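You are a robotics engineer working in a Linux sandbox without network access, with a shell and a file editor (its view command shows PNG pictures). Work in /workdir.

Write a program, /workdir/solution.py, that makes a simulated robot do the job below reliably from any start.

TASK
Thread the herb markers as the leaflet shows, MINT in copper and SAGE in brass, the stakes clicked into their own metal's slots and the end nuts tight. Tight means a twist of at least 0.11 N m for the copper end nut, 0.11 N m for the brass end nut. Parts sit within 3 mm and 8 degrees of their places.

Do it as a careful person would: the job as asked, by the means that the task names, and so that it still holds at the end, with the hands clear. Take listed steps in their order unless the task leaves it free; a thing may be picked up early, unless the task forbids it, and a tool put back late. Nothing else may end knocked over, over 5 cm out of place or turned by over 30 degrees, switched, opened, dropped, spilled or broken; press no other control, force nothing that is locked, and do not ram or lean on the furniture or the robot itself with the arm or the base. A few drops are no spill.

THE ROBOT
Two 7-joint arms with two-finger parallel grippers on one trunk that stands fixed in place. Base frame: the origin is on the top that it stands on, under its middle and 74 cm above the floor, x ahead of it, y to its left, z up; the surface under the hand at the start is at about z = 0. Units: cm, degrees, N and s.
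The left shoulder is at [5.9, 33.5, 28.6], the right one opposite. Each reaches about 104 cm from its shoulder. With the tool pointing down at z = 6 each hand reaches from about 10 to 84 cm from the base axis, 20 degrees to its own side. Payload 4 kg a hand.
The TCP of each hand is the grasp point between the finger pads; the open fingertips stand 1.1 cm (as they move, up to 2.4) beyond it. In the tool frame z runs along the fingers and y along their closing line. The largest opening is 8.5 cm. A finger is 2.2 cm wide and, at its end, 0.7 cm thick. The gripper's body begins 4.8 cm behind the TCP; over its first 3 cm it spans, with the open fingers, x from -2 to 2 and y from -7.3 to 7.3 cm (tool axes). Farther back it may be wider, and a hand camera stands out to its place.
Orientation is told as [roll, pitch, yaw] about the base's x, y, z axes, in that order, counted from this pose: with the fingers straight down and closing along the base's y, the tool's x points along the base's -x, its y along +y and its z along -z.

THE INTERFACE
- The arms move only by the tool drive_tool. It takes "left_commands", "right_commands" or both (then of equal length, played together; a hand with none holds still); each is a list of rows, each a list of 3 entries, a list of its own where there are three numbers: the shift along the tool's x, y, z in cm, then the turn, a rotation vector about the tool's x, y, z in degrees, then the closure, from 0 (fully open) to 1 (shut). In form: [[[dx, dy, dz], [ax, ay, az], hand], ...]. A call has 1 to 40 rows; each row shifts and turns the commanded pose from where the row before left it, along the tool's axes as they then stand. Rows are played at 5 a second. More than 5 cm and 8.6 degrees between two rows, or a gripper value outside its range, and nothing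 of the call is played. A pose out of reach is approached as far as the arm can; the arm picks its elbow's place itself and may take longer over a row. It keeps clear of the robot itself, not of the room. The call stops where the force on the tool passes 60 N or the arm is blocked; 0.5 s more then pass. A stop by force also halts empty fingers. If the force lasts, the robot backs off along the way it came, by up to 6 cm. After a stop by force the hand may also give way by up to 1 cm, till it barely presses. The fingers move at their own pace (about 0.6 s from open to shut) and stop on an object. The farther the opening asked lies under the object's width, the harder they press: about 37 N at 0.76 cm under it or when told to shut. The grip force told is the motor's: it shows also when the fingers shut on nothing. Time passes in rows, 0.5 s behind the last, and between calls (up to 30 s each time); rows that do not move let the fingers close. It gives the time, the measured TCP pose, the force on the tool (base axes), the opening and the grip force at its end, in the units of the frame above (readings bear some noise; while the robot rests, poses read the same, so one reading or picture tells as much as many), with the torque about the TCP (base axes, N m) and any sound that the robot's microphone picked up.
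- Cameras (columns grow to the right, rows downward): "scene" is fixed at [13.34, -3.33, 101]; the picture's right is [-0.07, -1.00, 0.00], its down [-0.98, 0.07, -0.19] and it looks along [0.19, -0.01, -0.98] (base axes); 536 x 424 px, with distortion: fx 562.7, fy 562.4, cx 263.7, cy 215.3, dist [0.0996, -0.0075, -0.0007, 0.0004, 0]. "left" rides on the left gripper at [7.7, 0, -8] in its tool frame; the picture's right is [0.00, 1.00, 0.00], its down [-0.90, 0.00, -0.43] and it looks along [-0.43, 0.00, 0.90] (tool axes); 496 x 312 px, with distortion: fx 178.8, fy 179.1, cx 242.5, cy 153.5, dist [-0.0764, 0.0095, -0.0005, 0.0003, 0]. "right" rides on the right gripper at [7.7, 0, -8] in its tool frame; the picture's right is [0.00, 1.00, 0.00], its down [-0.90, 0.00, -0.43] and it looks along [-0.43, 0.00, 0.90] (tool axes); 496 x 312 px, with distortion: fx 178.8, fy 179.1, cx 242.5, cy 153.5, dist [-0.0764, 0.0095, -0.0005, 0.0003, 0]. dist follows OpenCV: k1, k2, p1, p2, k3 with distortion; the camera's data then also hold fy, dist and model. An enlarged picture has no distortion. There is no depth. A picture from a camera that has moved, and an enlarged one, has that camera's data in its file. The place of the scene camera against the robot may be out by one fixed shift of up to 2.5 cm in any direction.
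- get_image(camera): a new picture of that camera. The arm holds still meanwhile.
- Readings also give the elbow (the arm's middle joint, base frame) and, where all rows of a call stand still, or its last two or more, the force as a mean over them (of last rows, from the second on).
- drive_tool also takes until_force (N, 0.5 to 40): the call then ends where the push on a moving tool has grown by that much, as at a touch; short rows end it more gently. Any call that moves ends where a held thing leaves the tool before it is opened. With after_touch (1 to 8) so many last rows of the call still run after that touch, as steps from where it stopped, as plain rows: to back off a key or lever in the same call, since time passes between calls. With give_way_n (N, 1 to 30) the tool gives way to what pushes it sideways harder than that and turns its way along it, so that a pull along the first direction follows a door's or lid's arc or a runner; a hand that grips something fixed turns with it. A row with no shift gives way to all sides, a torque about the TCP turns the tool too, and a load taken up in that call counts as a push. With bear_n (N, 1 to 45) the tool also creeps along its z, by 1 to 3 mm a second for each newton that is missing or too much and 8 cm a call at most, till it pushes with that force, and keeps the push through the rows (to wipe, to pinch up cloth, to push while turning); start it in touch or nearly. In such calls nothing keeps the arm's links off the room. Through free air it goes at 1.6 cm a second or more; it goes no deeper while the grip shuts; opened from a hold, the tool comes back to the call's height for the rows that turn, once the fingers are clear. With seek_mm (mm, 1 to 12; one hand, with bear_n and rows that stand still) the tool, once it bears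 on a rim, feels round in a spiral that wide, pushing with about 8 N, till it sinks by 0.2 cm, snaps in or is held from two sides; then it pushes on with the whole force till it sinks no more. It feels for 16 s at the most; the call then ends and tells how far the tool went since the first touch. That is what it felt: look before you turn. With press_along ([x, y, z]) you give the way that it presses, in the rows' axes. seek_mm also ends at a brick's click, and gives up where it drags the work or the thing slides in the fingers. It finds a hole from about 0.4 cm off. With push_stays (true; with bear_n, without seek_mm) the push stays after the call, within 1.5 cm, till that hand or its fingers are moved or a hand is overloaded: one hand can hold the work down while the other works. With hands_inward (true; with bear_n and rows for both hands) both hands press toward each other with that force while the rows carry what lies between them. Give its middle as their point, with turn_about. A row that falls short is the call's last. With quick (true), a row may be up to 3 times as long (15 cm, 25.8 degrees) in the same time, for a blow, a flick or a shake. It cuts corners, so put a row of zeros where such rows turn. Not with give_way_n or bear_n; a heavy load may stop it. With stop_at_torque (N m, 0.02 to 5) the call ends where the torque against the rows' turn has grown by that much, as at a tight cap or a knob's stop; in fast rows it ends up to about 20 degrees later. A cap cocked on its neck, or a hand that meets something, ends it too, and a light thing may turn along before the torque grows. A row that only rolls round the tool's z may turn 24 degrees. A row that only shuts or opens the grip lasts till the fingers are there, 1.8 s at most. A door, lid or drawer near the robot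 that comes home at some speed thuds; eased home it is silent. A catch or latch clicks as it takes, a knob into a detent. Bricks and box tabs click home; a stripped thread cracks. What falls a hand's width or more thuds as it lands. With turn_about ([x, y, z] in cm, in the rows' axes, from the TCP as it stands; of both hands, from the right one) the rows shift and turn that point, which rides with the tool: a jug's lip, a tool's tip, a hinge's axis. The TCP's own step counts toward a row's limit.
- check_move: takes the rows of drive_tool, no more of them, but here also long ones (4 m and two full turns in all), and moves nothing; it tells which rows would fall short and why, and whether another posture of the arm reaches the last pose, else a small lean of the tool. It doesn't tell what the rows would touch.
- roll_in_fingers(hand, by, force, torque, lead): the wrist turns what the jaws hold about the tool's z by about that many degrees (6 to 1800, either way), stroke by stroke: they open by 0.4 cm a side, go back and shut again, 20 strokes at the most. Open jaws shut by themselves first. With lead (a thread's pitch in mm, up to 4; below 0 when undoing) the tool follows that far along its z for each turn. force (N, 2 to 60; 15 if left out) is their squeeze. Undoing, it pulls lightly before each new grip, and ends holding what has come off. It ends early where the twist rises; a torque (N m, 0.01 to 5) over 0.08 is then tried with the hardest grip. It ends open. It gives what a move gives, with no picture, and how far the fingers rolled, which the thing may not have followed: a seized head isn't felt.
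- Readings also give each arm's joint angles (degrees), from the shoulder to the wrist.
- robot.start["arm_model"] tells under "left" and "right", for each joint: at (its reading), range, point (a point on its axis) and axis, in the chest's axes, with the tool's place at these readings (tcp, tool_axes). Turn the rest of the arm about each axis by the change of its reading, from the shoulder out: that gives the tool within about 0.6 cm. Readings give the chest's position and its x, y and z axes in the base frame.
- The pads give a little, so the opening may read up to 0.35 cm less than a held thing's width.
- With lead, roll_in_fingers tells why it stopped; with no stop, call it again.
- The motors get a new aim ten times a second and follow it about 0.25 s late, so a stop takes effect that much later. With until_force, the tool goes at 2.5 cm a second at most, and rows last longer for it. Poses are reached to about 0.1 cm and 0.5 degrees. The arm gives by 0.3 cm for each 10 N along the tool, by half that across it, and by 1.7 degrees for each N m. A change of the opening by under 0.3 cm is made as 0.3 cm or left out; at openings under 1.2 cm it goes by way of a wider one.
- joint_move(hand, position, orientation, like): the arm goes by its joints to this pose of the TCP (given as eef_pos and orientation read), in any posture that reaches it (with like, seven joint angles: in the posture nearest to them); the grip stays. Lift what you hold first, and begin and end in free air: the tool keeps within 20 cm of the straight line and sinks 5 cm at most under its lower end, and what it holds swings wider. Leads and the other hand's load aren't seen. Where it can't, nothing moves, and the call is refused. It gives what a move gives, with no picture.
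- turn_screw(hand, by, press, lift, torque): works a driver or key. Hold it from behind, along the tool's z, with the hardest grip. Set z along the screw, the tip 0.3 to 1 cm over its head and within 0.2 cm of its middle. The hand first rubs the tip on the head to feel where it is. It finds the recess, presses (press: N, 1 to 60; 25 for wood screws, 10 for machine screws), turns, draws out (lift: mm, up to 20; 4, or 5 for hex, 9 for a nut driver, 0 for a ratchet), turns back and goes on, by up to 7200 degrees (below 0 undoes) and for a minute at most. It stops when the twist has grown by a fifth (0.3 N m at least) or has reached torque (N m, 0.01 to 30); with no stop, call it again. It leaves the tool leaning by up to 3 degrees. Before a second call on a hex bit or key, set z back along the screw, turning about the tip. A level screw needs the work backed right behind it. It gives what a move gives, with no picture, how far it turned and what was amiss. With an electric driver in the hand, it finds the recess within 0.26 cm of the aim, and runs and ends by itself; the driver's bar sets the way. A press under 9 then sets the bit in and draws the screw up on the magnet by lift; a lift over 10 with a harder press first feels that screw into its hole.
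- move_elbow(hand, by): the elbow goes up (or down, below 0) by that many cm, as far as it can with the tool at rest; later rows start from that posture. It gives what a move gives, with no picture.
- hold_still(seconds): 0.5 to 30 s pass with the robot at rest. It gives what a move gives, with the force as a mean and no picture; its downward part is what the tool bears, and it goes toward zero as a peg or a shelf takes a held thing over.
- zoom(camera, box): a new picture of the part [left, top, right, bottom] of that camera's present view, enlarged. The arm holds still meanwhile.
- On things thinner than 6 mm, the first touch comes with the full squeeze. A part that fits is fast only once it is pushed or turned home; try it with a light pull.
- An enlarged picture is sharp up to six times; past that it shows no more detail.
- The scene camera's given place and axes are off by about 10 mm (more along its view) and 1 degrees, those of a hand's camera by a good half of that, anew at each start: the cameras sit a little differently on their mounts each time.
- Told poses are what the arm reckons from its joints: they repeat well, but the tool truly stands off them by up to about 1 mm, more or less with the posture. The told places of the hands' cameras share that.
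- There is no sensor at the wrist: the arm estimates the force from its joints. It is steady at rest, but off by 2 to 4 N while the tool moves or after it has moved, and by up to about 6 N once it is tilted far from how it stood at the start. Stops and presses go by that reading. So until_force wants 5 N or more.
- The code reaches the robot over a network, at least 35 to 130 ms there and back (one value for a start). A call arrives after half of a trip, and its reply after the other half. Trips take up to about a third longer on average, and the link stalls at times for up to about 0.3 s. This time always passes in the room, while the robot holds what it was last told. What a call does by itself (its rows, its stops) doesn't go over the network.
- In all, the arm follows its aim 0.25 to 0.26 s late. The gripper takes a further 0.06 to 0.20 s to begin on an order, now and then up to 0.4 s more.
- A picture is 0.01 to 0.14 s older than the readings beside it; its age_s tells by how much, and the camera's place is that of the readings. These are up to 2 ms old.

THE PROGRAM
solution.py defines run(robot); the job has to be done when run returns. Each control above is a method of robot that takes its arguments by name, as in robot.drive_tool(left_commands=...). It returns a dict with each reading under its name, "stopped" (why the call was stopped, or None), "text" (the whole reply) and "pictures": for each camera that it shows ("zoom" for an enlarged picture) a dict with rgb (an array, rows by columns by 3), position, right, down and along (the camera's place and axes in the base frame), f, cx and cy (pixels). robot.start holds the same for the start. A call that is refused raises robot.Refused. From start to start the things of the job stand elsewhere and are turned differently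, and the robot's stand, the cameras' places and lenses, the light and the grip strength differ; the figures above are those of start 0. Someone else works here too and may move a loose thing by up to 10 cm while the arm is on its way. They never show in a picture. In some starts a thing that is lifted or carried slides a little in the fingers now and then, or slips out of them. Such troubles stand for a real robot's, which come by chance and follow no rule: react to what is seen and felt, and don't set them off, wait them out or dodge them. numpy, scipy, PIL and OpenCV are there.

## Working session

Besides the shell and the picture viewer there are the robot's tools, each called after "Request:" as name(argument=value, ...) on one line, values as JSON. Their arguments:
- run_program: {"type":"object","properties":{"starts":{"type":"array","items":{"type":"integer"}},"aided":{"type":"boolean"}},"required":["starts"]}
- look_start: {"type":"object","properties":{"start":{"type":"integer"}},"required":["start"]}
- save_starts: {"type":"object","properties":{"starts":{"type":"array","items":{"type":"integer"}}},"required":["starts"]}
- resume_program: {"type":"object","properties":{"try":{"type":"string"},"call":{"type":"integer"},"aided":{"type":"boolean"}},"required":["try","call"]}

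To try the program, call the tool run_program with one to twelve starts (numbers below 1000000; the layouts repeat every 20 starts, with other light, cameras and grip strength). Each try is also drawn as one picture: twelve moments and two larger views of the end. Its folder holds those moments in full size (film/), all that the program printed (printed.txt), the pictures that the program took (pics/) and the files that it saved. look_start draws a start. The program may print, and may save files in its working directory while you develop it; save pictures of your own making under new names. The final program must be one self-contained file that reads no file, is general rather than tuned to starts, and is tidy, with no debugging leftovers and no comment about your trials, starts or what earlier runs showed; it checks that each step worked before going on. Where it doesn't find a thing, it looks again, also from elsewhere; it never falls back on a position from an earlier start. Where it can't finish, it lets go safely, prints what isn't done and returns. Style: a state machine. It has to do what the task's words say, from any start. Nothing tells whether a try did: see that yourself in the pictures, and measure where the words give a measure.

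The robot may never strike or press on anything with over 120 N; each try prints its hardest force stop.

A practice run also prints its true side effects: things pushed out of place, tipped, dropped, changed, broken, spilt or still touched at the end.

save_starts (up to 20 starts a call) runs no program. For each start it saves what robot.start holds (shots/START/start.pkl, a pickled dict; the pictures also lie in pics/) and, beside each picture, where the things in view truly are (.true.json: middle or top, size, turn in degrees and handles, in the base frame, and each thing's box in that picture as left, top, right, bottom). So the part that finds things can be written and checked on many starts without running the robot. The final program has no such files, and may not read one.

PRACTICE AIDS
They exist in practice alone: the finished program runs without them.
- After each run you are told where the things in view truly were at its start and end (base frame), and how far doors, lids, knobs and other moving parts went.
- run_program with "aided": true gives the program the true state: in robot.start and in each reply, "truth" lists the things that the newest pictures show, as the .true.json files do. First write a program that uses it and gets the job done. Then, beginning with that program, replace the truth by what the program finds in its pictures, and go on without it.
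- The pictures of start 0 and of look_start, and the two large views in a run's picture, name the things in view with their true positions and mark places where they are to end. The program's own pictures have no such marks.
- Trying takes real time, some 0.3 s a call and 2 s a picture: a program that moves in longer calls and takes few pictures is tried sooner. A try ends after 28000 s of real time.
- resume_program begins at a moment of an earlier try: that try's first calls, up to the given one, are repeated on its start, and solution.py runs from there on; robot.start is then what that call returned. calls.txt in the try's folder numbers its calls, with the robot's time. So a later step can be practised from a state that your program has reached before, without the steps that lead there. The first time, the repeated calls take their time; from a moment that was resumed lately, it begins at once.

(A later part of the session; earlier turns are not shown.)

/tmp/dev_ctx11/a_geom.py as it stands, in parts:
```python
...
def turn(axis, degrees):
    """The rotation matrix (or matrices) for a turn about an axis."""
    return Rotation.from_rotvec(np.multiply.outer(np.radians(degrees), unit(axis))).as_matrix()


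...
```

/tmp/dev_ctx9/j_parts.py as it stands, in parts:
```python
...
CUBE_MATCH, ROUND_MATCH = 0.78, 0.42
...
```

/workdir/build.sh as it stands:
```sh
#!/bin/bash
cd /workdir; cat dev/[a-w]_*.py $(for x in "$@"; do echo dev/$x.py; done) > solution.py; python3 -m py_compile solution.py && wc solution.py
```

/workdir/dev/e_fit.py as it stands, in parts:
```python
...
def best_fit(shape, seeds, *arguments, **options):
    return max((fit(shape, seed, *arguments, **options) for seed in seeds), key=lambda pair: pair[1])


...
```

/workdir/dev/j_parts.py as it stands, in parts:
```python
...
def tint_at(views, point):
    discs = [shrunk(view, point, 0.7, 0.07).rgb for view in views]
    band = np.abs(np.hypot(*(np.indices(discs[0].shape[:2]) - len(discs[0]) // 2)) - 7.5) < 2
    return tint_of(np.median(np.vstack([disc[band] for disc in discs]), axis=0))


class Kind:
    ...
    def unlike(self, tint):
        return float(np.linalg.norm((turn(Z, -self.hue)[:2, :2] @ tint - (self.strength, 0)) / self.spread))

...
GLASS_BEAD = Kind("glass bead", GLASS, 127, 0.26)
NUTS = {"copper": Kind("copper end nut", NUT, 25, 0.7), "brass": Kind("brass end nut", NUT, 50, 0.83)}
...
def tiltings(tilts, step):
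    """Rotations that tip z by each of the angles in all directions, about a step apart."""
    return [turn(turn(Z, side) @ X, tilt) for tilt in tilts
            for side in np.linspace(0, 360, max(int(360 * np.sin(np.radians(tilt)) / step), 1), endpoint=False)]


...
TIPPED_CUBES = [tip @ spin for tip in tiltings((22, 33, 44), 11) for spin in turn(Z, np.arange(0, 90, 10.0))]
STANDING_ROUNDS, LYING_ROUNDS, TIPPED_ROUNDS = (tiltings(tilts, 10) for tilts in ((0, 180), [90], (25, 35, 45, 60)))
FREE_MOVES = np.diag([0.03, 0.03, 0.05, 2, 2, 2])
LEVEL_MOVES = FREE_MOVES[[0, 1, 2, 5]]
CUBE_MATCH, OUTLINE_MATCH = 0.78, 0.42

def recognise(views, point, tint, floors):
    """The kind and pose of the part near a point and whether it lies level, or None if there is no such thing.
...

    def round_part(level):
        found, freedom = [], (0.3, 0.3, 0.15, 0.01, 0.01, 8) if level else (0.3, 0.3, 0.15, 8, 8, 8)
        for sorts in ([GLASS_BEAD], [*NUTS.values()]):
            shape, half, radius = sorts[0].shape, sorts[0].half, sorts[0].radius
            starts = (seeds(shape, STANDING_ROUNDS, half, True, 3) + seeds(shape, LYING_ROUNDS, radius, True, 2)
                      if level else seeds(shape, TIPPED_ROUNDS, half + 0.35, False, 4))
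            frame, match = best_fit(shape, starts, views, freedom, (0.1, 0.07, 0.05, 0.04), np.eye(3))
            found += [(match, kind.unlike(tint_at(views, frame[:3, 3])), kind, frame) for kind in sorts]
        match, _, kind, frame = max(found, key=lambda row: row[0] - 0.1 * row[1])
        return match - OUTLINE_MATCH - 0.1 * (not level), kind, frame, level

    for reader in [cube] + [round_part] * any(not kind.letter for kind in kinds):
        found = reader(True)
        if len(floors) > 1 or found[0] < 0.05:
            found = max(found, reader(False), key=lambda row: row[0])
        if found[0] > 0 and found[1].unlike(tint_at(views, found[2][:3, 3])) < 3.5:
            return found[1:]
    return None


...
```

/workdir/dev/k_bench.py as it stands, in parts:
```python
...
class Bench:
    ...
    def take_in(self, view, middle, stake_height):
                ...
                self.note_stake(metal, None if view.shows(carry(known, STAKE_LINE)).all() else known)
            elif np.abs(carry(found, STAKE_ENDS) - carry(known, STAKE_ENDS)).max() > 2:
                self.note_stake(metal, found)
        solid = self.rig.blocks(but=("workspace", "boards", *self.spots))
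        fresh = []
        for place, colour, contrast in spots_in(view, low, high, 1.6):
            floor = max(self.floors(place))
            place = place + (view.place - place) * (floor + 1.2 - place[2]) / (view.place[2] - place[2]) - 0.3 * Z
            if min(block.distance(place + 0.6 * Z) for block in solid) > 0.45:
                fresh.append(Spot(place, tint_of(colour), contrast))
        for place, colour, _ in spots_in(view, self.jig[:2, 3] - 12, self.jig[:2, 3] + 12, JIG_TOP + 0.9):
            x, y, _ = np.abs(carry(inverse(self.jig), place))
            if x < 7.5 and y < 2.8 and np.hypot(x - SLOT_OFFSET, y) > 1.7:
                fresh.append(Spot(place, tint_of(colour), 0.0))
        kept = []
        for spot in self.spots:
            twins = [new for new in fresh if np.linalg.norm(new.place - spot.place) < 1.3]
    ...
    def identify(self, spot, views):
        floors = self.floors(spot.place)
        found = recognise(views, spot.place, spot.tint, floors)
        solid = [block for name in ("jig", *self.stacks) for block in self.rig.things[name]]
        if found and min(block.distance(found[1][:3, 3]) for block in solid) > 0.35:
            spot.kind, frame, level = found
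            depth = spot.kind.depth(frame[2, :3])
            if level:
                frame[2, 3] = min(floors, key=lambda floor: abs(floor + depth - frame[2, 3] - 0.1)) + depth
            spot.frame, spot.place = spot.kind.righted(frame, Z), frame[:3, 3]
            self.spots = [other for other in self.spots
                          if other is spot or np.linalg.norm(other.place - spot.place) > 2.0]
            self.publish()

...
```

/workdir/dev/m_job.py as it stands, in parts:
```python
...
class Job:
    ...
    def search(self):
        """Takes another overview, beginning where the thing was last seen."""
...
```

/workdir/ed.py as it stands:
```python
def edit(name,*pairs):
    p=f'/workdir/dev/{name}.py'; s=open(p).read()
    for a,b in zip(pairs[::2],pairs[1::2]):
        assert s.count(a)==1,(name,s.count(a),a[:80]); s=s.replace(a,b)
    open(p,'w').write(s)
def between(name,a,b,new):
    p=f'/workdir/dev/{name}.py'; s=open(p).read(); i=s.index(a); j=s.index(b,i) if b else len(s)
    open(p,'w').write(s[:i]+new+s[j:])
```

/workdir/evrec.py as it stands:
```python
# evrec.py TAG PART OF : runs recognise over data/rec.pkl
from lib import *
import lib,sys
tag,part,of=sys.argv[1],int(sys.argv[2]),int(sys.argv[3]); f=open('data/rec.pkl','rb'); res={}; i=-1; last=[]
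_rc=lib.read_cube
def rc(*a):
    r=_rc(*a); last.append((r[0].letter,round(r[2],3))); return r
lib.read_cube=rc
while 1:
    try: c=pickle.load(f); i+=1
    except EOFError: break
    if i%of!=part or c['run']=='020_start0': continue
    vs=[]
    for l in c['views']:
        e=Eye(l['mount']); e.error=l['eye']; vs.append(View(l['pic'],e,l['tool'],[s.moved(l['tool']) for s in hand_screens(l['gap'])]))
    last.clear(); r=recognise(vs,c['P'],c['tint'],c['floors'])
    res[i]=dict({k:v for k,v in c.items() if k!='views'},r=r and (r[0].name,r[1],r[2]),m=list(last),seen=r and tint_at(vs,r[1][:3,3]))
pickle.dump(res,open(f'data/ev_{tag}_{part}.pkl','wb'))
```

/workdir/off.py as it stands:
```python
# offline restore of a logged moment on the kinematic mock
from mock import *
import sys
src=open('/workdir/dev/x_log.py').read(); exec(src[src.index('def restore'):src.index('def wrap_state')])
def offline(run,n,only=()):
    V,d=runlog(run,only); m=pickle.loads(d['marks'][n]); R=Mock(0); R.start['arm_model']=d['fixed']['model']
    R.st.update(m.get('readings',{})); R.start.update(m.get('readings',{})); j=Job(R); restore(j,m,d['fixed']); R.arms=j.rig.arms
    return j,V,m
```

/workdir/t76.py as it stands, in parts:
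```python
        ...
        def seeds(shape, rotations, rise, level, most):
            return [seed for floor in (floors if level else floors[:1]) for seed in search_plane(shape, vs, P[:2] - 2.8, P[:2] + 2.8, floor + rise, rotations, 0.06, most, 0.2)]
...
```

```bash
cd /workdir && python3 - <<'E'
from ed import *
between('j_parts','    def round_part(level):','    for reader in [cube]','''    def round_part(level):
        found, freedom = [], (0.3, 0.3, 0.15, 0.01, 0.01, 8) if level else (0.3, 0.3, 0.15, 8, 8, 8)
        for sorts in ([GLASS_BEAD], [*NUTS.values()]):
            shape, half, radius = sorts[0].shape, sorts[0].half, sorts[0].radius
            ways = [([np.eye(3)], half, 2, 0), (LYING_ROUNDS, radius, 2, 0), ([turn(X, 180)], half, 1, 0.08)]
            for rotations, rise, most, handicap in ways if level else [(TIPPED_ROUNDS, half + 0.35, 4, 0.1)]:
                starts = seeds(shape, rotations, rise, level, most)
                frame, match = best_fit(shape, starts, views, freedom, (0.1, 0.07, 0.05, 0.04), np.eye(3))
                seen = tint_at(views, frame[:3, 3])
                found += [(match - ROUND_MATCH - handicap - 0.07 * kind.unlike(seen), kind, frame) for kind in sorts]
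        return (*max(found, key=lambda row: row[0]), level)

''')
edit('j_parts','''STANDING_ROUNDS, LYING_ROUNDS, TIPPED_ROUNDS = (tiltings(tilts, 10) for tilts in ((0, 180), [90], (25, 35, 45, 60)))
''','''LYING_ROUNDS, TIPPED_ROUNDS = tiltings([90], 10), tiltings((25, 35, 45, 60), 10)
''','CUBE_MATCH, OUTLINE_MATCH = 0.78, 0.42','CUBE_MATCH, ROUND_MATCH, OUTLINE_MATCH = 0.78, 0.37, 0.42')
edit('k_bench','for block in solid) > 0.35:','for block in solid) > 0.45:')
E
./build.sh; awk 'length($0)>120 {print FILENAME":"FNR": "$0}' dev/[a-w]_*.py
cat > t78.py <<'E'
from off import *
import lib,re
run='029_start106'
rows=[];zs=[]
for l in open(f'runs/{run}/trace.txt'):
    m=re.match(r'== \w+ after #(\d+)',l)
    if m: at=int(m[1])
    m=re.match(r'  #(\d+) zoom',l)
    if m: zs.append(int(m[1]))
    m=re.match(r'    recognise: \[([^]]*)\] floors \[([^]]*)\] -> (.*)',l)
    if m and zs[-1]>710:
        P=np.array(m[1].split(),float)
        if np.linalg.norm(P-(36.5,-11.9,8.3))<1: rows.append((at,zs[-2:],P,m[3][:60]))
j,V,m=offline(run,rows[0][0],only=[z for r in rows for z in r[1]])
sp=min(j.bench.spots,key=lambda s:np.linalg.norm(s.place-rows[0][2]))
for at,zs,P,got in rows[:8]:
    vs=[V[z] for z in zs]
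    for v in vs: v.screens=list(v.screens)+j.rig.screens
    r=recognise(vs,P,sp.tint,[7.4]); print(zs,got,'=>',r and (r[0].name,r[1][:3,3],r[1][:3,2]))
E
python3 t78.py
```

```text
  2466  15073 124079 solution.py
[712, 714] brass end nut [ 36.53 -11.79   8.15] z[ 0.4  -0.92 -0.  ] he => ('brass end nut', array([ 36.53, -11.79,   8.15]), array([ 0.4 , -0.92, -0.  ]))
[719, 721] None [truth brass end nut err [ 0.03  0.11 -0.06] yaw 41.0] => ('brass end nut', array([ 36.37, -11.7 ,   8.14]), array([ 0.87,  0.5 , -0.  ]))
[789, 791] I bead [ 36.98 -12.84   5.68] z[0.4  0.51 0.76] head 18.3 le => ('brass end nut', array([ 36.4 , -12.05,   8.45]), array([0., 0., 1.]))
[801, 803] None [truth brass end nut err [-0.04  0.01  0.  ] yaw 41.0] => None
[808, 810] brass end nut [ 36.7  -11.69   8.62] z[-0.03  0.56  0.83] he => ('brass end nut', array([ 36.61, -11.67,   8.65]), array([0.53, 0.69, 0.49]))
[815, 817] brass end nut [ 36.53 -11.81   8.18] z[ 0.29 -0.96  0.  ] he => ('brass end nut', array([ 36.53, -11.81,   8.18]), array([ 0.29, -0.96, -0.  ]))
[822, 824] None [truth brass end nut err [ 0.03  0.09 -0.06] yaw 41.0] => ('brass end nut', array([ 36.56, -11.81,   8.15]), array([ 0.22, -0.98,  0.  ]))
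[828, 830] brass end nut [ 36.52 -11.8    8.13] z[ 0.43 -0.9  -0.  ] he => ('brass end nut', array([ 36.52, -11.81,   8.14]), array([ 0.41, -0.91, -0.  ]))
```

```bash
cd /workdir && python3 - <<'E'
from ed import *
between('j_parts','    def round_part(level):','    for reader in [cube]','''    def round_part(level):
        found, freedom = [], (0.3, 0.3, 0.15, 0.01, 0.01, 8) if level else (0.3, 0.3, 0.15, 8, 8, 8)
        for sorts in ([GLASS_BEAD], [*NUTS.values()]):
            shape, half, radius = sorts[0].shape, sorts[0].half, sorts[0].radius
            starts = (seeds(shape, [np.eye(3)], half, True, 2) + seeds(shape, LYING_ROUNDS, radius, True, 2)
                      if level else seeds(shape, TIPPED_ROUNDS, half + 0.35, False, 4))
            frame, match = best_fit(shape, starts, views, freedom, (0.1, 0.07, 0.05, 0.04), np.eye(3))
            found += [(match - 0.07 * kind.unlike(tint_at(views, frame[:3, 3])), kind, frame) for kind in sorts]
        match, kind, frame = max(found, key=lambda row: row[0])
        return match - ROUND_MATCH - 0.1 * (not level), kind, frame, level

''')
E
./build.sh; sed -n '/^def recognise/,/^def follow/p' dev/j_parts.py; (python3 evrec.py g3 0 2 & python3 evrec.py g3 1 2; wait) > /dev/null 2>/tmp/ev.err &
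sleep 570
```

```text
  2465  15065 124006 solution.py
def recognise(views, point, tint, floors):
    """The kind and pose of the part near a point and whether it lies level, or None if there is no such thing.

    Floors are the heights of what it may lie on; where there are several, it may lean from one on to another.
    """
    kinds = sorted(KINDS, key=lambda kind: kind.unlike(tint))[:3]
    small = [shrunk(view, point, 3.0, 0.04) for view in views]

    def seeds(shape, rotations, rise, level, most):
        return [seed for floor in (floors if level else floors[:1]) for seed in search_plane(
            shape, views, point[:2] - 2.8, point[:2] + 2.8, floor + rise, rotations, 0.06, most, 0.2)]

    def cube(level):
        starts = (seeds(PLAIN_CUBE, LEVEL_CUBES, 0.85, True, 3)
                  if level else seeds(PLAIN_CUBE, TIPPED_CUBES, 1.2, False, 6))
        kind, frame, match = read_cube(small, starts, tint, LEVEL_MOVES if level else FREE_MOVES)
        return match - CUBE_MATCH - 0.03 * (not level), kind, frame, level

    def round_part(level):
        found, freedom = [], (0.3, 0.3, 0.15, 0.01, 0.01, 8) if level else (0.3, 0.3, 0.15, 8, 8, 8)
        for sorts in ([GLASS_BEAD], [*NUTS.values()]):
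            shape, half, radius = sorts[0].shape, sorts[0].half, sorts[0].radius
            starts = (seeds(shape, [np.eye(3)], half, True, 2) + seeds(shape, LYING_ROUNDS, radius, True, 2)
                      if level else seeds(shape, TIPPED_ROUNDS, half + 0.35, False, 4))
            frame, match = best_fit(shape, starts, views, freedom, (0.1, 0.07, 0.05, 0.04), np.eye(3))
            found += [(match - 0.07 * kind.unlike(tint_at(views, frame[:3, 3])), kind, frame) for kind in sorts]
        match, kind, frame = max(found, key=lambda row: row[0])
        return match - ROUND_MATCH - 0.1 * (not level), kind, frame, level

    for reader in [cube] + [round_part] * any(not kind.letter for kind in kinds):
        found = reader(True)
        if len(floors) > 1 or found[0] < 0.05:
            found = max(found, reader(False), key=lambda row: row[0])
        if found[0] > 0 and found[1].unlike(tint_at(views, found[2][:3, 3])) < 3.5:
            return found[1:]
    return None


def follow(kind, frame, view):
```

```bash
cd /workdir && for i in $(seq 57); do pgrep -f evrec.py >/dev/null || break; sleep 10; done; cat /tmp/ev.err; python3 cmprec.py g3 | grep -v "start106\|start82\|021_start0" | cut -c1-200
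```

```text
g3 Counter({'ok': 812, 'none': 412, 'MISS': 29, 'WRONG': 16})
   110 020_start3 [334, 336] WRONG N bead for none e 15.21 [('N', 0.964)]
   172 020_start6 [284, 286] WRONG O bead for R bead e 5.19 [('O', 0.945)]
   341 021_start22 [431, 433] WRONG O bead for none e 31.72 [('O', 0.957)]
   342 021_start22 [435, 437] WRONG R bead for none e 29.47 [('R', 0.953)]
   347 021_start22 [464, 466] WRONG S bead for none e 13.39 [('S', 0.968)]
   349 021_start22 [486, 488] WRONG S bead for none e 13.41 [('S', 0.969)]
   352 021_start22 [513, 515] WRONG S bead for none e 13.39 [('S', 0.968)]
   521 022_start25 [145, 147] WRONG glass bead for none e 51.42 [('I', 0.513), ('I', 0.53)]
   618 028_start80 [242, 244] WRONG glass bead for none e 21.38 [('I', 0.691), ('I', 0.69)]
   783 028_start83 [152, 154] WRONG glass bead for none e 42.61 [('I', 0.582), ('G', 0.452)]
   821 028_start84 [257, 259] WRONG glass bead for none e 16.14 [('T', 0.466), ('T', 0.555)]
   1008 029_start101 [333, 335] WRONG N bead for none e 50.29 [('N', 0.971)]
   1158 029_start103 [514, 516] WRONG R bead for O bead e 5.19 [('R', 0.951)]
   1308 029_start107 [289, 291] WRONG E bead for none e 26.28 [('E', 0.962)]
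M 80 [0.86 0.87 0.87] 0.927 | A 52 [0.91 0.91 0.91] 0.95 | I 42 [0.88 0.9  0.9 ] 0.965 | G 71 [0.91 0.92 0.92] 0.958 | T 80 [0.81 0.85 0.89] 0.9455 | E 62 [0.88 0.89 0.9 ] 0.941 | S 55 [0.87 0.9  0.92
best cube match with nothing there [0.67 0.68 0.69 0.69 0.71 0.75 0.76 0.76]
best cube match on rounds [0.67 0.67 0.68 0.68 0.68 0.69 0.7  0.7 ]
```

```bash
cd /workdir && ./build.sh && python3 -m py_compile solution.py && grep -c "x_log\|D\.job\|open(" solution.py; cp solution.py /tmp/sol_A.py; md5sum solution.py
```

```text
  2465  15065 124006 solution.py
0
4acee687bab9df704a09d91de1e8effd  solution.py
```

Request:
run_program(starts=[10,11,12,13,14])

```text
start 10: the program ran to its end; ended at 1370 s after 574 calls; force stops 0; side effects: none; picture: runs/030_start10/film.png
truly, at the start (base frame, cm): threading jig middle [29.6, -1.0, 3.7], turned -173.0 degrees; round glass bead middle [33.2, -40.9, 1.4], turned -5.0 degrees; teal letter bead middle [40.2, 23.4, 1.7], turned -27.0 degrees; pink letter bead middle [42.1, 15.4, 1.3], turned -51.0 degrees; yellow letter bead middle [28.2, 27.8, 1.7], turned 160.0 degrees; red letter bead middle [26.2, 9.9, 1.7], turned 128.0 degrees; round glass bead middle [34.1, -19.3, 0.6], turned -139.0 degrees; blue letter bead middle [24.6, 22.3, 1.7], turned 169.0 degrees; green letter bead middle [24.1, 27.0, 1.7], turned 86.0 degrees; orange letter bead middle [20.9, 17.4, 0.9], turned 88.0 degrees; purple letter bead middle [21.5, 13.4, 0.9], turned -2.0 degrees; copper marker stake middle [31.7, -25.4, 2.8], turned -85.0 degrees; copper end nut middle [45.3, -24.2, 0.9], turned 16.0 degrees; brass marker stake middle [32.1, -30.9, 2.8], turned -85.0 degrees; brass end nut middle [26.7, -22.6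, 1.7], turned 83.0 degrees; leaflet middle [54.8, 5.5, 13.3], turned -92.0 degrees
truly, at the end (base frame, cm): threading jig middle [29.6, -1.0, 3.7], turned -174.0 degrees; round glass bead middle [25.1, -1.6, 9.2], turned 1.0 degrees; teal letter bead middle [34.1, -0.5, 10.7], turned -82.0 degrees; pink letter bead middle [34.1, -0.6, 12.5], turned -83.0 degrees; yellow letter bead middle [34.0, -0.5, 14.3], turned -173.0 degrees; red letter bead middle [34.0, -0.5, 16.1], turned -173.0 degrees; round glass bead middle [34.0, -0.6, 9.2], turned -124.0 degrees; blue letter bead middle [25.1, -1.6, 10.7], turned -173.0 degrees; green letter bead middle [25.1, -1.6, 12.5], turned 97.0 degrees; orange letter bead middle [25.1, -1.6, 14.3], turned 96.0 degrees; purple letter bead middle [25.1, -1.6, 16.1], turned 6.0 degrees; copper marker stake middle [34.0, -0.5, 9.5], turned 7.0 degrees; copper end nut middle [34.0, -0.5, 17.9], turned -160.0 degrees; brass marker stake middle [25.1, -1.5, 9.5], turned 6.0 degrees; brass end nut middle [25.1, -1.5, 17.9], turned -76.0 degrees; purple cloth middle [46.7, 43.4, 1.6], its own corners [[43.3, 54.6, 0.1], [37.9, 41.1, 1.3], [44.1, 27.6, 2.2], [57.8, 45.7, 0.1]], 37% lying open
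PICK_PART: the fingers did not close on it
THREAD: it has slipped out of the fingers
SET_DOWN: it has slipped out of the fingers

start 11: the program ran to its end; ended at 1449 s after 641 calls; force stops 0; side effects: none; picture: runs/030_start11/film.png
truly, at the start (base frame, cm): threading jig middle [31.7, 0.6, 3.7], turned -14.0 degrees; round glass bead middle [31.4, -31.2, 0.6], turned 17.0 degrees; teal letter bead middle [31.5, 34.9, 1.7], turned 130.0 degrees; pink letter bead middle [23.6, 29.8, 1.7], turned 144.0 degrees; yellow letter bead middle [41.2, 30.2, 1.7], turned -11.0 degrees; red letter bead middle [32.1, 41.1, 0.9], turned -9.0 degrees; round glass bead middle [20.0, -10.1, 0.9], turned -86.0 degrees; blue letter bead middle [21.6, 39.6, 0.9], turned 94.0 degrees; green letter bead middle [24.2, 36.5, 1.7], turned 15.0 degrees; orange letter bead middle [29.1, 24.3, 1.7], turned -123.0 degrees; purple letter bead middle [25.4, 20.0, 1.7], turned 132.0 degrees; copper marker stake middle [32.5, -12.9, 2.8], turned -89.0 degrees; copper end nut middle [23.3, -26.0, 1.7], turned 150.0 degrees; brass marker stake middle [32.6, -18.4, 2.8], turned -89.0 degrees; brass end nut middle [38.7, -27.1, 1.7], turned 177.0 degrees; leaflet middle [56.2, 6.7, 13.3], turned -87.0 degrees
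truly, at the end (base frame, cm): threading jig middle [31.7, 0.5, 3.7], turned -14.0 degrees; round glass bead middle [27.3, 1.7, 9.2], turned 74.0 degrees; teal letter bead middle [27.4, 1.7, 10.7], turned 76.0 degrees; pink letter bead middle [27.4, 1.6, 12.5], turned 167.0 degrees; yellow letter bead middle [27.3, 1.6, 14.3], turned -100.0 degrees; red letter bead middle [27.3, 1.6, 16.1], turned -102.0 degrees; round glass bead middle [36.0, -0.5, 9.2], turned -149.0 degrees; blue letter bead middle [36.1, -0.5, 10.7], turned -102.0 degrees; green letter bead middle [36.1, -0.6, 12.5], turned -13.0 degrees; orange letter bead middle [36.1, -0.5, 14.3], turned -104.0 degrees; purple letter bead middle [36.1, -0.5, 16.1], turned 167.0 degrees; copper marker stake middle [27.3, 1.6, 9.5], turned -14.0 degrees; copper end nut middle [27.3, 1.6, 17.9], turned -14.0 degrees; brass marker stake middle [36.1, -0.6, 9.5], turned -14.0 degrees; brass end nut middle [36.1, -0.6, 17.9], turned -21.0 degrees; teal t-shirt middle [38.0, -43.7, 3.2], its own corners (two of the hem, then the upper outer ends) [[38.5, -51.6, 0.1], [37.6, -44.4, 0.1], [47.8, -38.7, 0.1], [30.3, -49.2, 0.1]], the middle of its top edge [40.2, -35.3, 0.5], 20% lying open
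PICK_PART: the M bead is not where it was

start 12: the program ran to its end; ended at 1262 s after 525 calls; force stops 0; side effects: none; picture: runs/030_start12/film.png
truly, at the start (base frame, cm): threading jig middle [31.1, 8.4, 3.7], turned 1.0 degrees; round glass bead middle [37.2, -31.2, 0.6], turned 62.0 degrees; teal letter bead middle [36.7, 31.7, 1.7], turned -177.0 degrees; pink letter bead middle [26.6, 15.8, 0.9], turned -178.0 degrees; yellow letter bead middle [42.2, 20.2, 0.9], turned -156.0 degrees; red letter bead middle [22.0, 30.6, 1.4], turned -59.0 degrees; round glass bead middle [23.1, -25.7, 1.4], turned -91.0 degrees; blue letter bead middle [31.6, 35.7, 1.7], turned -165.0 degrees; green letter bead middle [24.0, 24.7, 1.7], turned 126.0 degrees; orange letter bead middle [41.9, 29.8, 1.3], turned -54.0 degrees; purple letter bead middle [21.8, 17.5, 0.9], turned -10.0 degrees; copper marker stake middle [33.0, -13.5, 2.8], turned -90.0 degrees; copper end nut middle [30.0, -31.3, 0.9], turned 55.0 degrees; brass marker stake middle [33.0, -19.0, 2.8], turned -90.0 degrees; brass end nut middle [43.2, -23.9, 1.7], turned 166.0 degrees; leaflet middle [55.3, 14.1, 13.3], turned -90.0 degrees
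truly, at the end (base frame, cm): threading jig middle [31.1, 8.3, 3.7], turned 1.0 degrees; round glass bead middle [35.7, 8.4, 9.2], turned 69.0 degrees; teal letter bead middle [26.7, 8.2, 10.7], turned -178.0 degrees; pink letter bead middle [26.7, 8.2, 12.5], turned 91.0 degrees; yellow letter bead middle [26.6, 8.2, 14.3], turned -178.0 degrees; red letter bead middle [26.6, 8.2, 16.1], turned 1.0 degrees; round glass bead middle [26.7, 8.2, 9.2], turned -112.0 degrees; blue letter bead middle [35.6, 8.4, 10.7], turned 179.0 degrees; green letter bead middle [35.6, 8.5, 12.5], turned 92.0 degrees; orange letter bead middle [35.6, 8.5, 14.3], turned -87.0 degrees; purple letter bead middle [35.6, 8.4, 16.1], turned 1.0 degrees; copper marker stake middle [26.6, 8.2, 9.5], turned 1.0 degrees; copper end nut middle [26.6, 8.2, 17.9], turned 173.0 degrees; brass marker stake middle [35.6, 8.4, 9.5], turned 1.0 degrees; brass end nut middle [35.6, 8.4, 17.9], turned 75.0 degrees; teal t-shirt middle [38.0, -43.7, 3.2], its own corners (two of the hem, then the upper outer ends) [[38.5, -51.6, 0.1], [37.6, -44.4, 0.1], [47.8, -38.7, 0.1], [30.3, -49.2, 0.1]], the middle of its top edge [40.2, -35.3, 0.5], 20% lying open
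PICK_PART: the fingers did not close on it

start 13: the program ran to its end; ended at 1317 s after 541 calls; force stops 0; side effects: none; picture: runs/030_start13/film.png
truly, at the start (base frame, cm): threading jig middle [27.2, 0.0, 3.7], turned -170.0 degrees; round glass bead middle [45.2, -29.4, 0.6], turned -97.0 degrees; teal letter bead middle [42.1, 12.8, 0.9], turned -33.0 degrees; pink letter bead middle [29.2, 33.4, 1.7], turned -17.0 degrees; yellow letter bead middle [33.8, 37.2, 0.9], turned 163.0 degrees; red letter bead middle [29.9, 17.1, 1.7], turned 126.0 degrees; round glass bead middle [31.1, -36.5, 0.6], turned 76.0 degrees; blue letter bead middle [24.3, 12.5, 1.7], turned 157.0 degrees; green letter bead middle [42.1, 25.5, 0.9], turned -99.0 degrees; orange letter bead middle [30.4, 27.0, 1.7], turned -115.0 degrees; purple letter bead middle [25.2, 16.4, 1.7], turned 65.0 degrees; copper marker stake middle [31.7, -18.0, 2.8], turned -90.0 degrees; copper end nut middle [37.4, -30.0, 1.7], turned -46.0 degrees; brass marker stake middle [31.7, -23.5, 2.8], turned -90.0 degrees; brass end nut middle [30.0, -29.0, 1.7], turned -155.0 degrees; white letter bead middle [37.1, 21.8, 1.7], turned -81.0 degrees
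truly, at the end (base frame, cm): threading jig middle [27.2, -0.2, 3.7], turned -171.0 degrees; round glass bead middle [22.8, -0.9, 9.2], turned -27.0 degrees; teal letter bead middle [31.7, 0.6, 10.7], turned -80.0 degrees; pink letter bead middle [31.7, 0.6, 12.5], turned 11.0 degrees; yellow letter bead middle [31.7, 0.6, 14.3], turned 100.0 degrees; red letter bead middle [31.7, 0.6, 16.1], turned 99.0 degrees; round glass bead middle [31.6, 0.6, 9.2], turned 139.0 degrees; blue letter bead middle [22.8, -0.9, 10.7], turned -169.0 degrees; green letter bead middle [22.8, -0.8, 12.5], turned -77.0 degrees; orange letter bead middle [22.8, -0.9, 14.3], turned -169.0 degrees; purple letter bead middle [22.8, -0.9, 16.1], turned 100.0 degrees; copper marker stake middle [31.7, 0.6, 9.5], turned 9.0 degrees; copper end nut middle [31.7, 0.6, 17.9], turned 95.0 degrees; brass marker stake middle [22.8, -0.9, 9.5], turned 10.0 degrees; brass end nut middle [22.8, -0.9, 17.9], turned -113.0 degrees; teal t-shirt middle [38.0, -48.7, 3.2], its own corners (two of the hem, then the upper outer ends) [[38.4, -56.6, 0.1], [37.6, -49.4, 0.1], [47.8, -43.8, 0.1], [30.3, -54.2, 0.1]], the middle of its top edge [40.2, -40.3, 0.5], 20% lying open
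PICK_PART: the fingers did not close on it

start 14: the program ran to its end; ended at 1479 s after 605 calls; force stops 0; side effects: none; picture: runs/030_start14/film.png
truly, at the start (base frame, cm): threading jig middle [28.6, 4.0, 3.7], turned -147.0 degrees; round glass bead middle [38.5, -28.8, 1.4], turned 37.0 degrees; teal letter bead middle [33.7, 18.5, 1.7], turned -17.0 degrees; pink letter bead middle [32.7, 36.0, 1.7], turned -78.0 degrees; yellow letter bead middle [22.7, 16.3, 0.9], turned -39.0 degrees; red letter bead middle [38.6, 31.8, 1.7], turned -161.0 degrees; round glass bead middle [20.3, -12.1, 0.9], turned 94.0 degrees; blue letter bead middle [25.8, 41.8, 0.9], turned -146.0 degrees; green letter bead middle [32.0, 31.4, 1.7], turned 16.0 degrees; orange letter bead middle [20.4, 28.1, 0.9], turned 89.0 degrees; purple letter bead middle [27.4, 16.1, 0.9], turned -105.0 degrees; copper marker stake middle [32.4, -12.9, 2.8], turned -90.0 degrees; copper end nut middle [43.1, -13.5, 1.7], turned 59.0 degrees; brass marker stake middle [32.4, -18.4, 2.8], turned -90.0 degrees; brass end nut middle [27.2, -24.8, 1.7], turned 148.0 degrees; leaflet middle [57.2, 6.0, 13.3], turned -87.0 degrees
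truly, at the end (base frame, cm): threading jig middle [28.7, 3.8, 3.7], turned -147.0 degrees; round glass bead middle [32.5, 6.3, 9.2], turned 69.0 degrees; teal letter bead middle [32.4, 6.3, 10.7], turned -55.0 degrees; pink letter bead middle [32.5, 6.3, 12.5], turned -144.0 degrees; yellow letter bead middle [32.5, 6.3, 14.3], turned 34.0 degrees; red letter bead middle [32.4, 6.3, 16.1], turned 124.0 degrees; round glass bead middle [25.0, 1.4, 9.2], turned 153.0 degrees; blue letter bead middle [25.0, 1.3, 10.7], turned -145.0 degrees; green letter bead middle [24.9, 1.3, 12.5], turned -56.0 degrees; orange letter bead middle [25.0, 1.4, 14.3], turned -56.0 degrees; purple letter bead middle [25.0, 1.4, 16.1], turned -56.0 degrees; copper marker stake middle [32.5, 6.3, 9.5], turned 33.0 degrees; copper end nut middle [32.5, 6.3, 17.9], turned -62.0 degrees; brass marker stake middle [24.9, 1.4, 9.5], turned 33.0 degrees; brass end nut middle [24.9, 1.4, 17.9], turned 177.0 degrees; teal t-shirt middle [38.0, -43.7, 3.2], its own corners (two of the hem, then the upper outer ends) [[38.4, -51.6, 0.1], [37.6, -44.4, 0.1], [47.8, -38.8, 0.1], [30.3, -49.2, 0.1]], the middle of its top edge [40.2, -35.3, 0.5], 20% lying open
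```

```bash
cd /workdir; ls runs/030_start10 runs/030_start10/film; python3 -c "
from PIL import Image; print(Image.open('runs/030_start10/film.png').size)"; ls runs/030_start10/pics | tail -4; tail -12 runs/030_start10/calls.txt | cut -c1-250; cat t56.py
```

```text
runs/030_start10:
calls.txt
film
film.png
pics
printed.txt
solution.py

runs/030_start10/film:
00_0s.png
01_59s.png
02_108s.png
03_175s.png
04_230s.png
05_297s.png
06_393s.png
07_503s.png
08_622s.png
09_770s.png
10_1081s.png
11_1370s.png
(1280, 1000)
618_zoom.json
618_zoom.png
619_zoom.json
619_zoom.png
563 1239.9 s drive_tool
564 1274.2 s roll_in_fingers
565 1275.5 s drive_tool
566 1318.0 s roll_in_fingers
567 1319.0 s drive_tool
568 1361.0 s roll_in_fingers
569 1361.9 s drive_tool
570 1363.1 s drive_tool
571 1364.3 s drive_tool
572 1364.4 s zoom
573 1364.5 s zoom
574 1370.4 s joint_move
# t56.py NNN : the last CHECK zoom of each cube step, per try
from lib import *
import sys,re
rows=[]
for p in sorted(glob.glob(f'/workdir/runs/{sys.argv[1]}_start*'),key=lambda p:int(re.search(r'start(\d+)',p)[1])):
    L=open(p+'/trace.txt').read().split('\n'); want={}; cur=None
    for l in L:
        m=re.match(r'== (\w+) after #(\d+) t=(\d+) : ?(.*)',l)
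        if m: cur=(m[1],m[4][:6])
        m=re.match(r'  #(\d+) zoom',l)
        if m and cur and cur[0]=='CHECK' and cur[1][1:]==' bead': want[cur[1][0]]=int(m[1])
    d=readlog(p.split('/')[-1]); ims={l['n']:l for l in d['log']}; row=[]
    for c in 'MINTSAGE':
        if c not in want: row.append(np.zeros((110,110,3),np.uint8)); continue
        l=ims[want[c]]; v=View(l['pic'],Eye(l['mount']),l['tool']); v.eye.error=l['eye']; P=l['drawn'][-1][1][:3,3]
        s=shrunk(v,P,1.7,1.7/54.6); up=s.project(np.array([P,P+Z])); a=np.degrees(np.arctan2(*(up[1]-up[0])*(1,-1)))
        row.append(cv2.warpAffine(bgr(s.rgb),cv2.getRotationMatrix2D((54,54),a,1),(110,110)))
    rows.append(np.hstack(row))
cv2.imwrite('v/m.png',np.vstack(rows))
```

View /workdir/runs/030_start10/film.png

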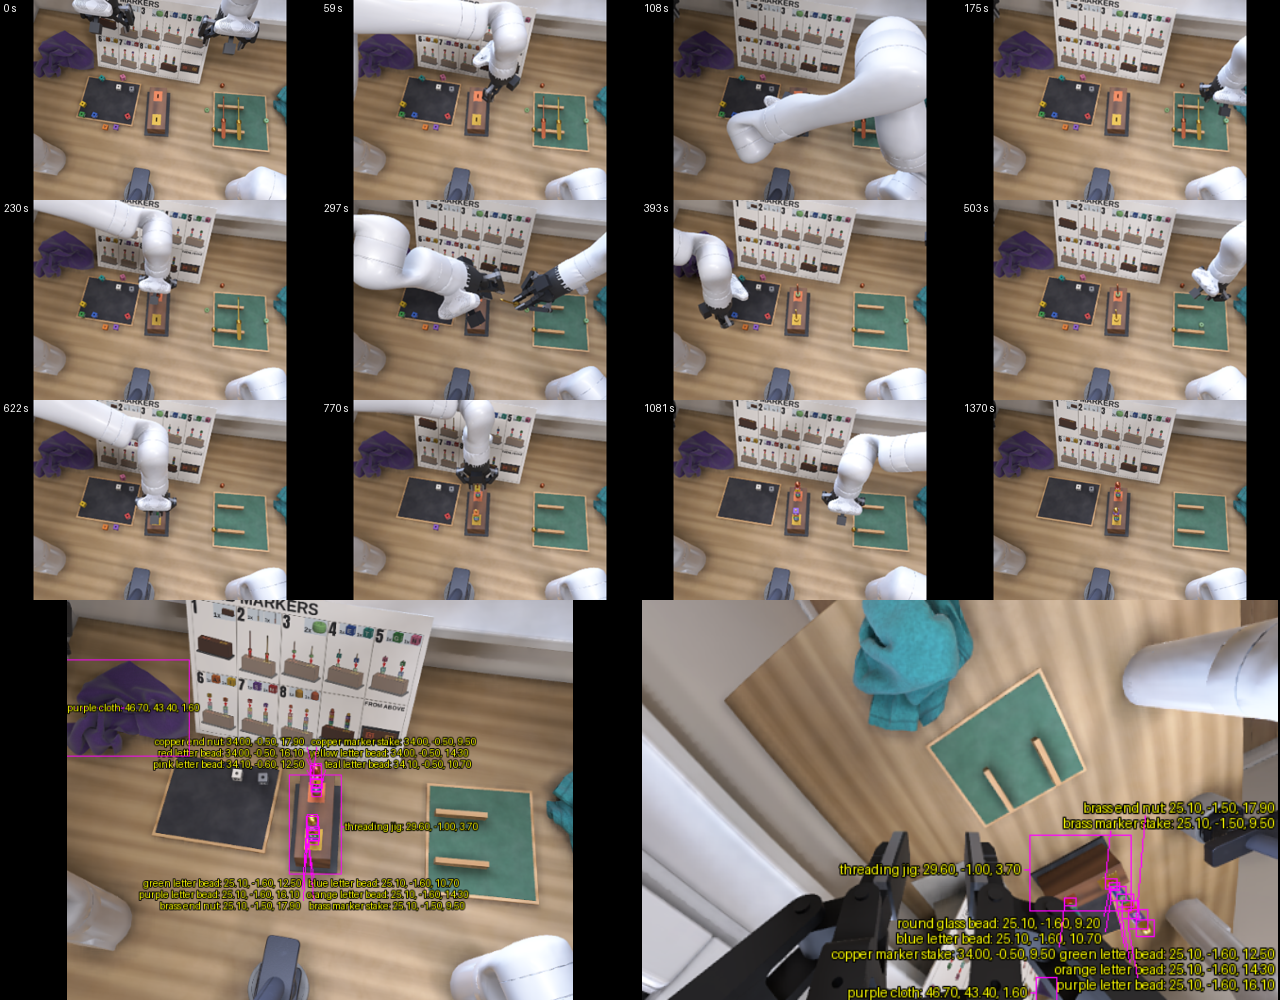

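```bash
cd /workdir && cat runs/030_start10/pics/618_zoom.json | head -c 600; echo; cat > endpics.py <<'E'
# endpics.py NNN [starts] : per try, close-ups of each cube just after threading, taken from the pictures alone
import sys,glob,re,json,cv2,numpy as np
runs=sorted(glob.glob(f'/workdir/runs/{sys.argv[1]}_start*'),key=lambda p:int(re.search(r'start(\d+)',p)[1]))
if sys.argv[2:]: runs=[p for p in runs if p.split('start')[1] in sys.argv[2:]]
ims=[]
for p in runs:
    fs=sorted(glob.glob(p+'/pics/*_zoom.png'),key=lambda f:int(f.split('/')[-1].split('_')[0]))
    im=cv2.imread(fs[-2]); cv2.putText(im,p.split('start')[1],(4,22),0,.7,(0,255,255),2); ims.append(im)
while len(ims)%3: ims.append(ims[0]*0)
cv2.imwrite('/workdir/v/m.png',np.vstack([np.hstack(ims[i:i+3]) for i in range(0,len(ims),3)]))
E
python3 endpics.py 030; head -5 runs/030_start10/calls.txt; cat runs/030_start1*/printed.txt
```

```text
{"position": [33.26, -12.31, 32.6], "right": [-0.7977, -0.6031, 0.0056], "down": [-0.5476, 0.7281, 0.4122], "along": [-0.2526, 0.3257, -0.9111], "f": 567.5, "cx": 358.2, "cy": 165.3, "age_s": 0.037}
1 3.2 s joint_move
2 6.2 s joint_move
3 6.3 s zoom
4 6.4 s get_image
5 8.5 s joint_move
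PICK_PART: the fingers did not close on it
THREAD: it has slipped out of the fingers
SET_DOWN: it has slipped out of the fingers
PICK_PART: the M bead is not where it was
PICK_PART: the fingers did not close on it
PICK_PART: the fingers did not close on it
```

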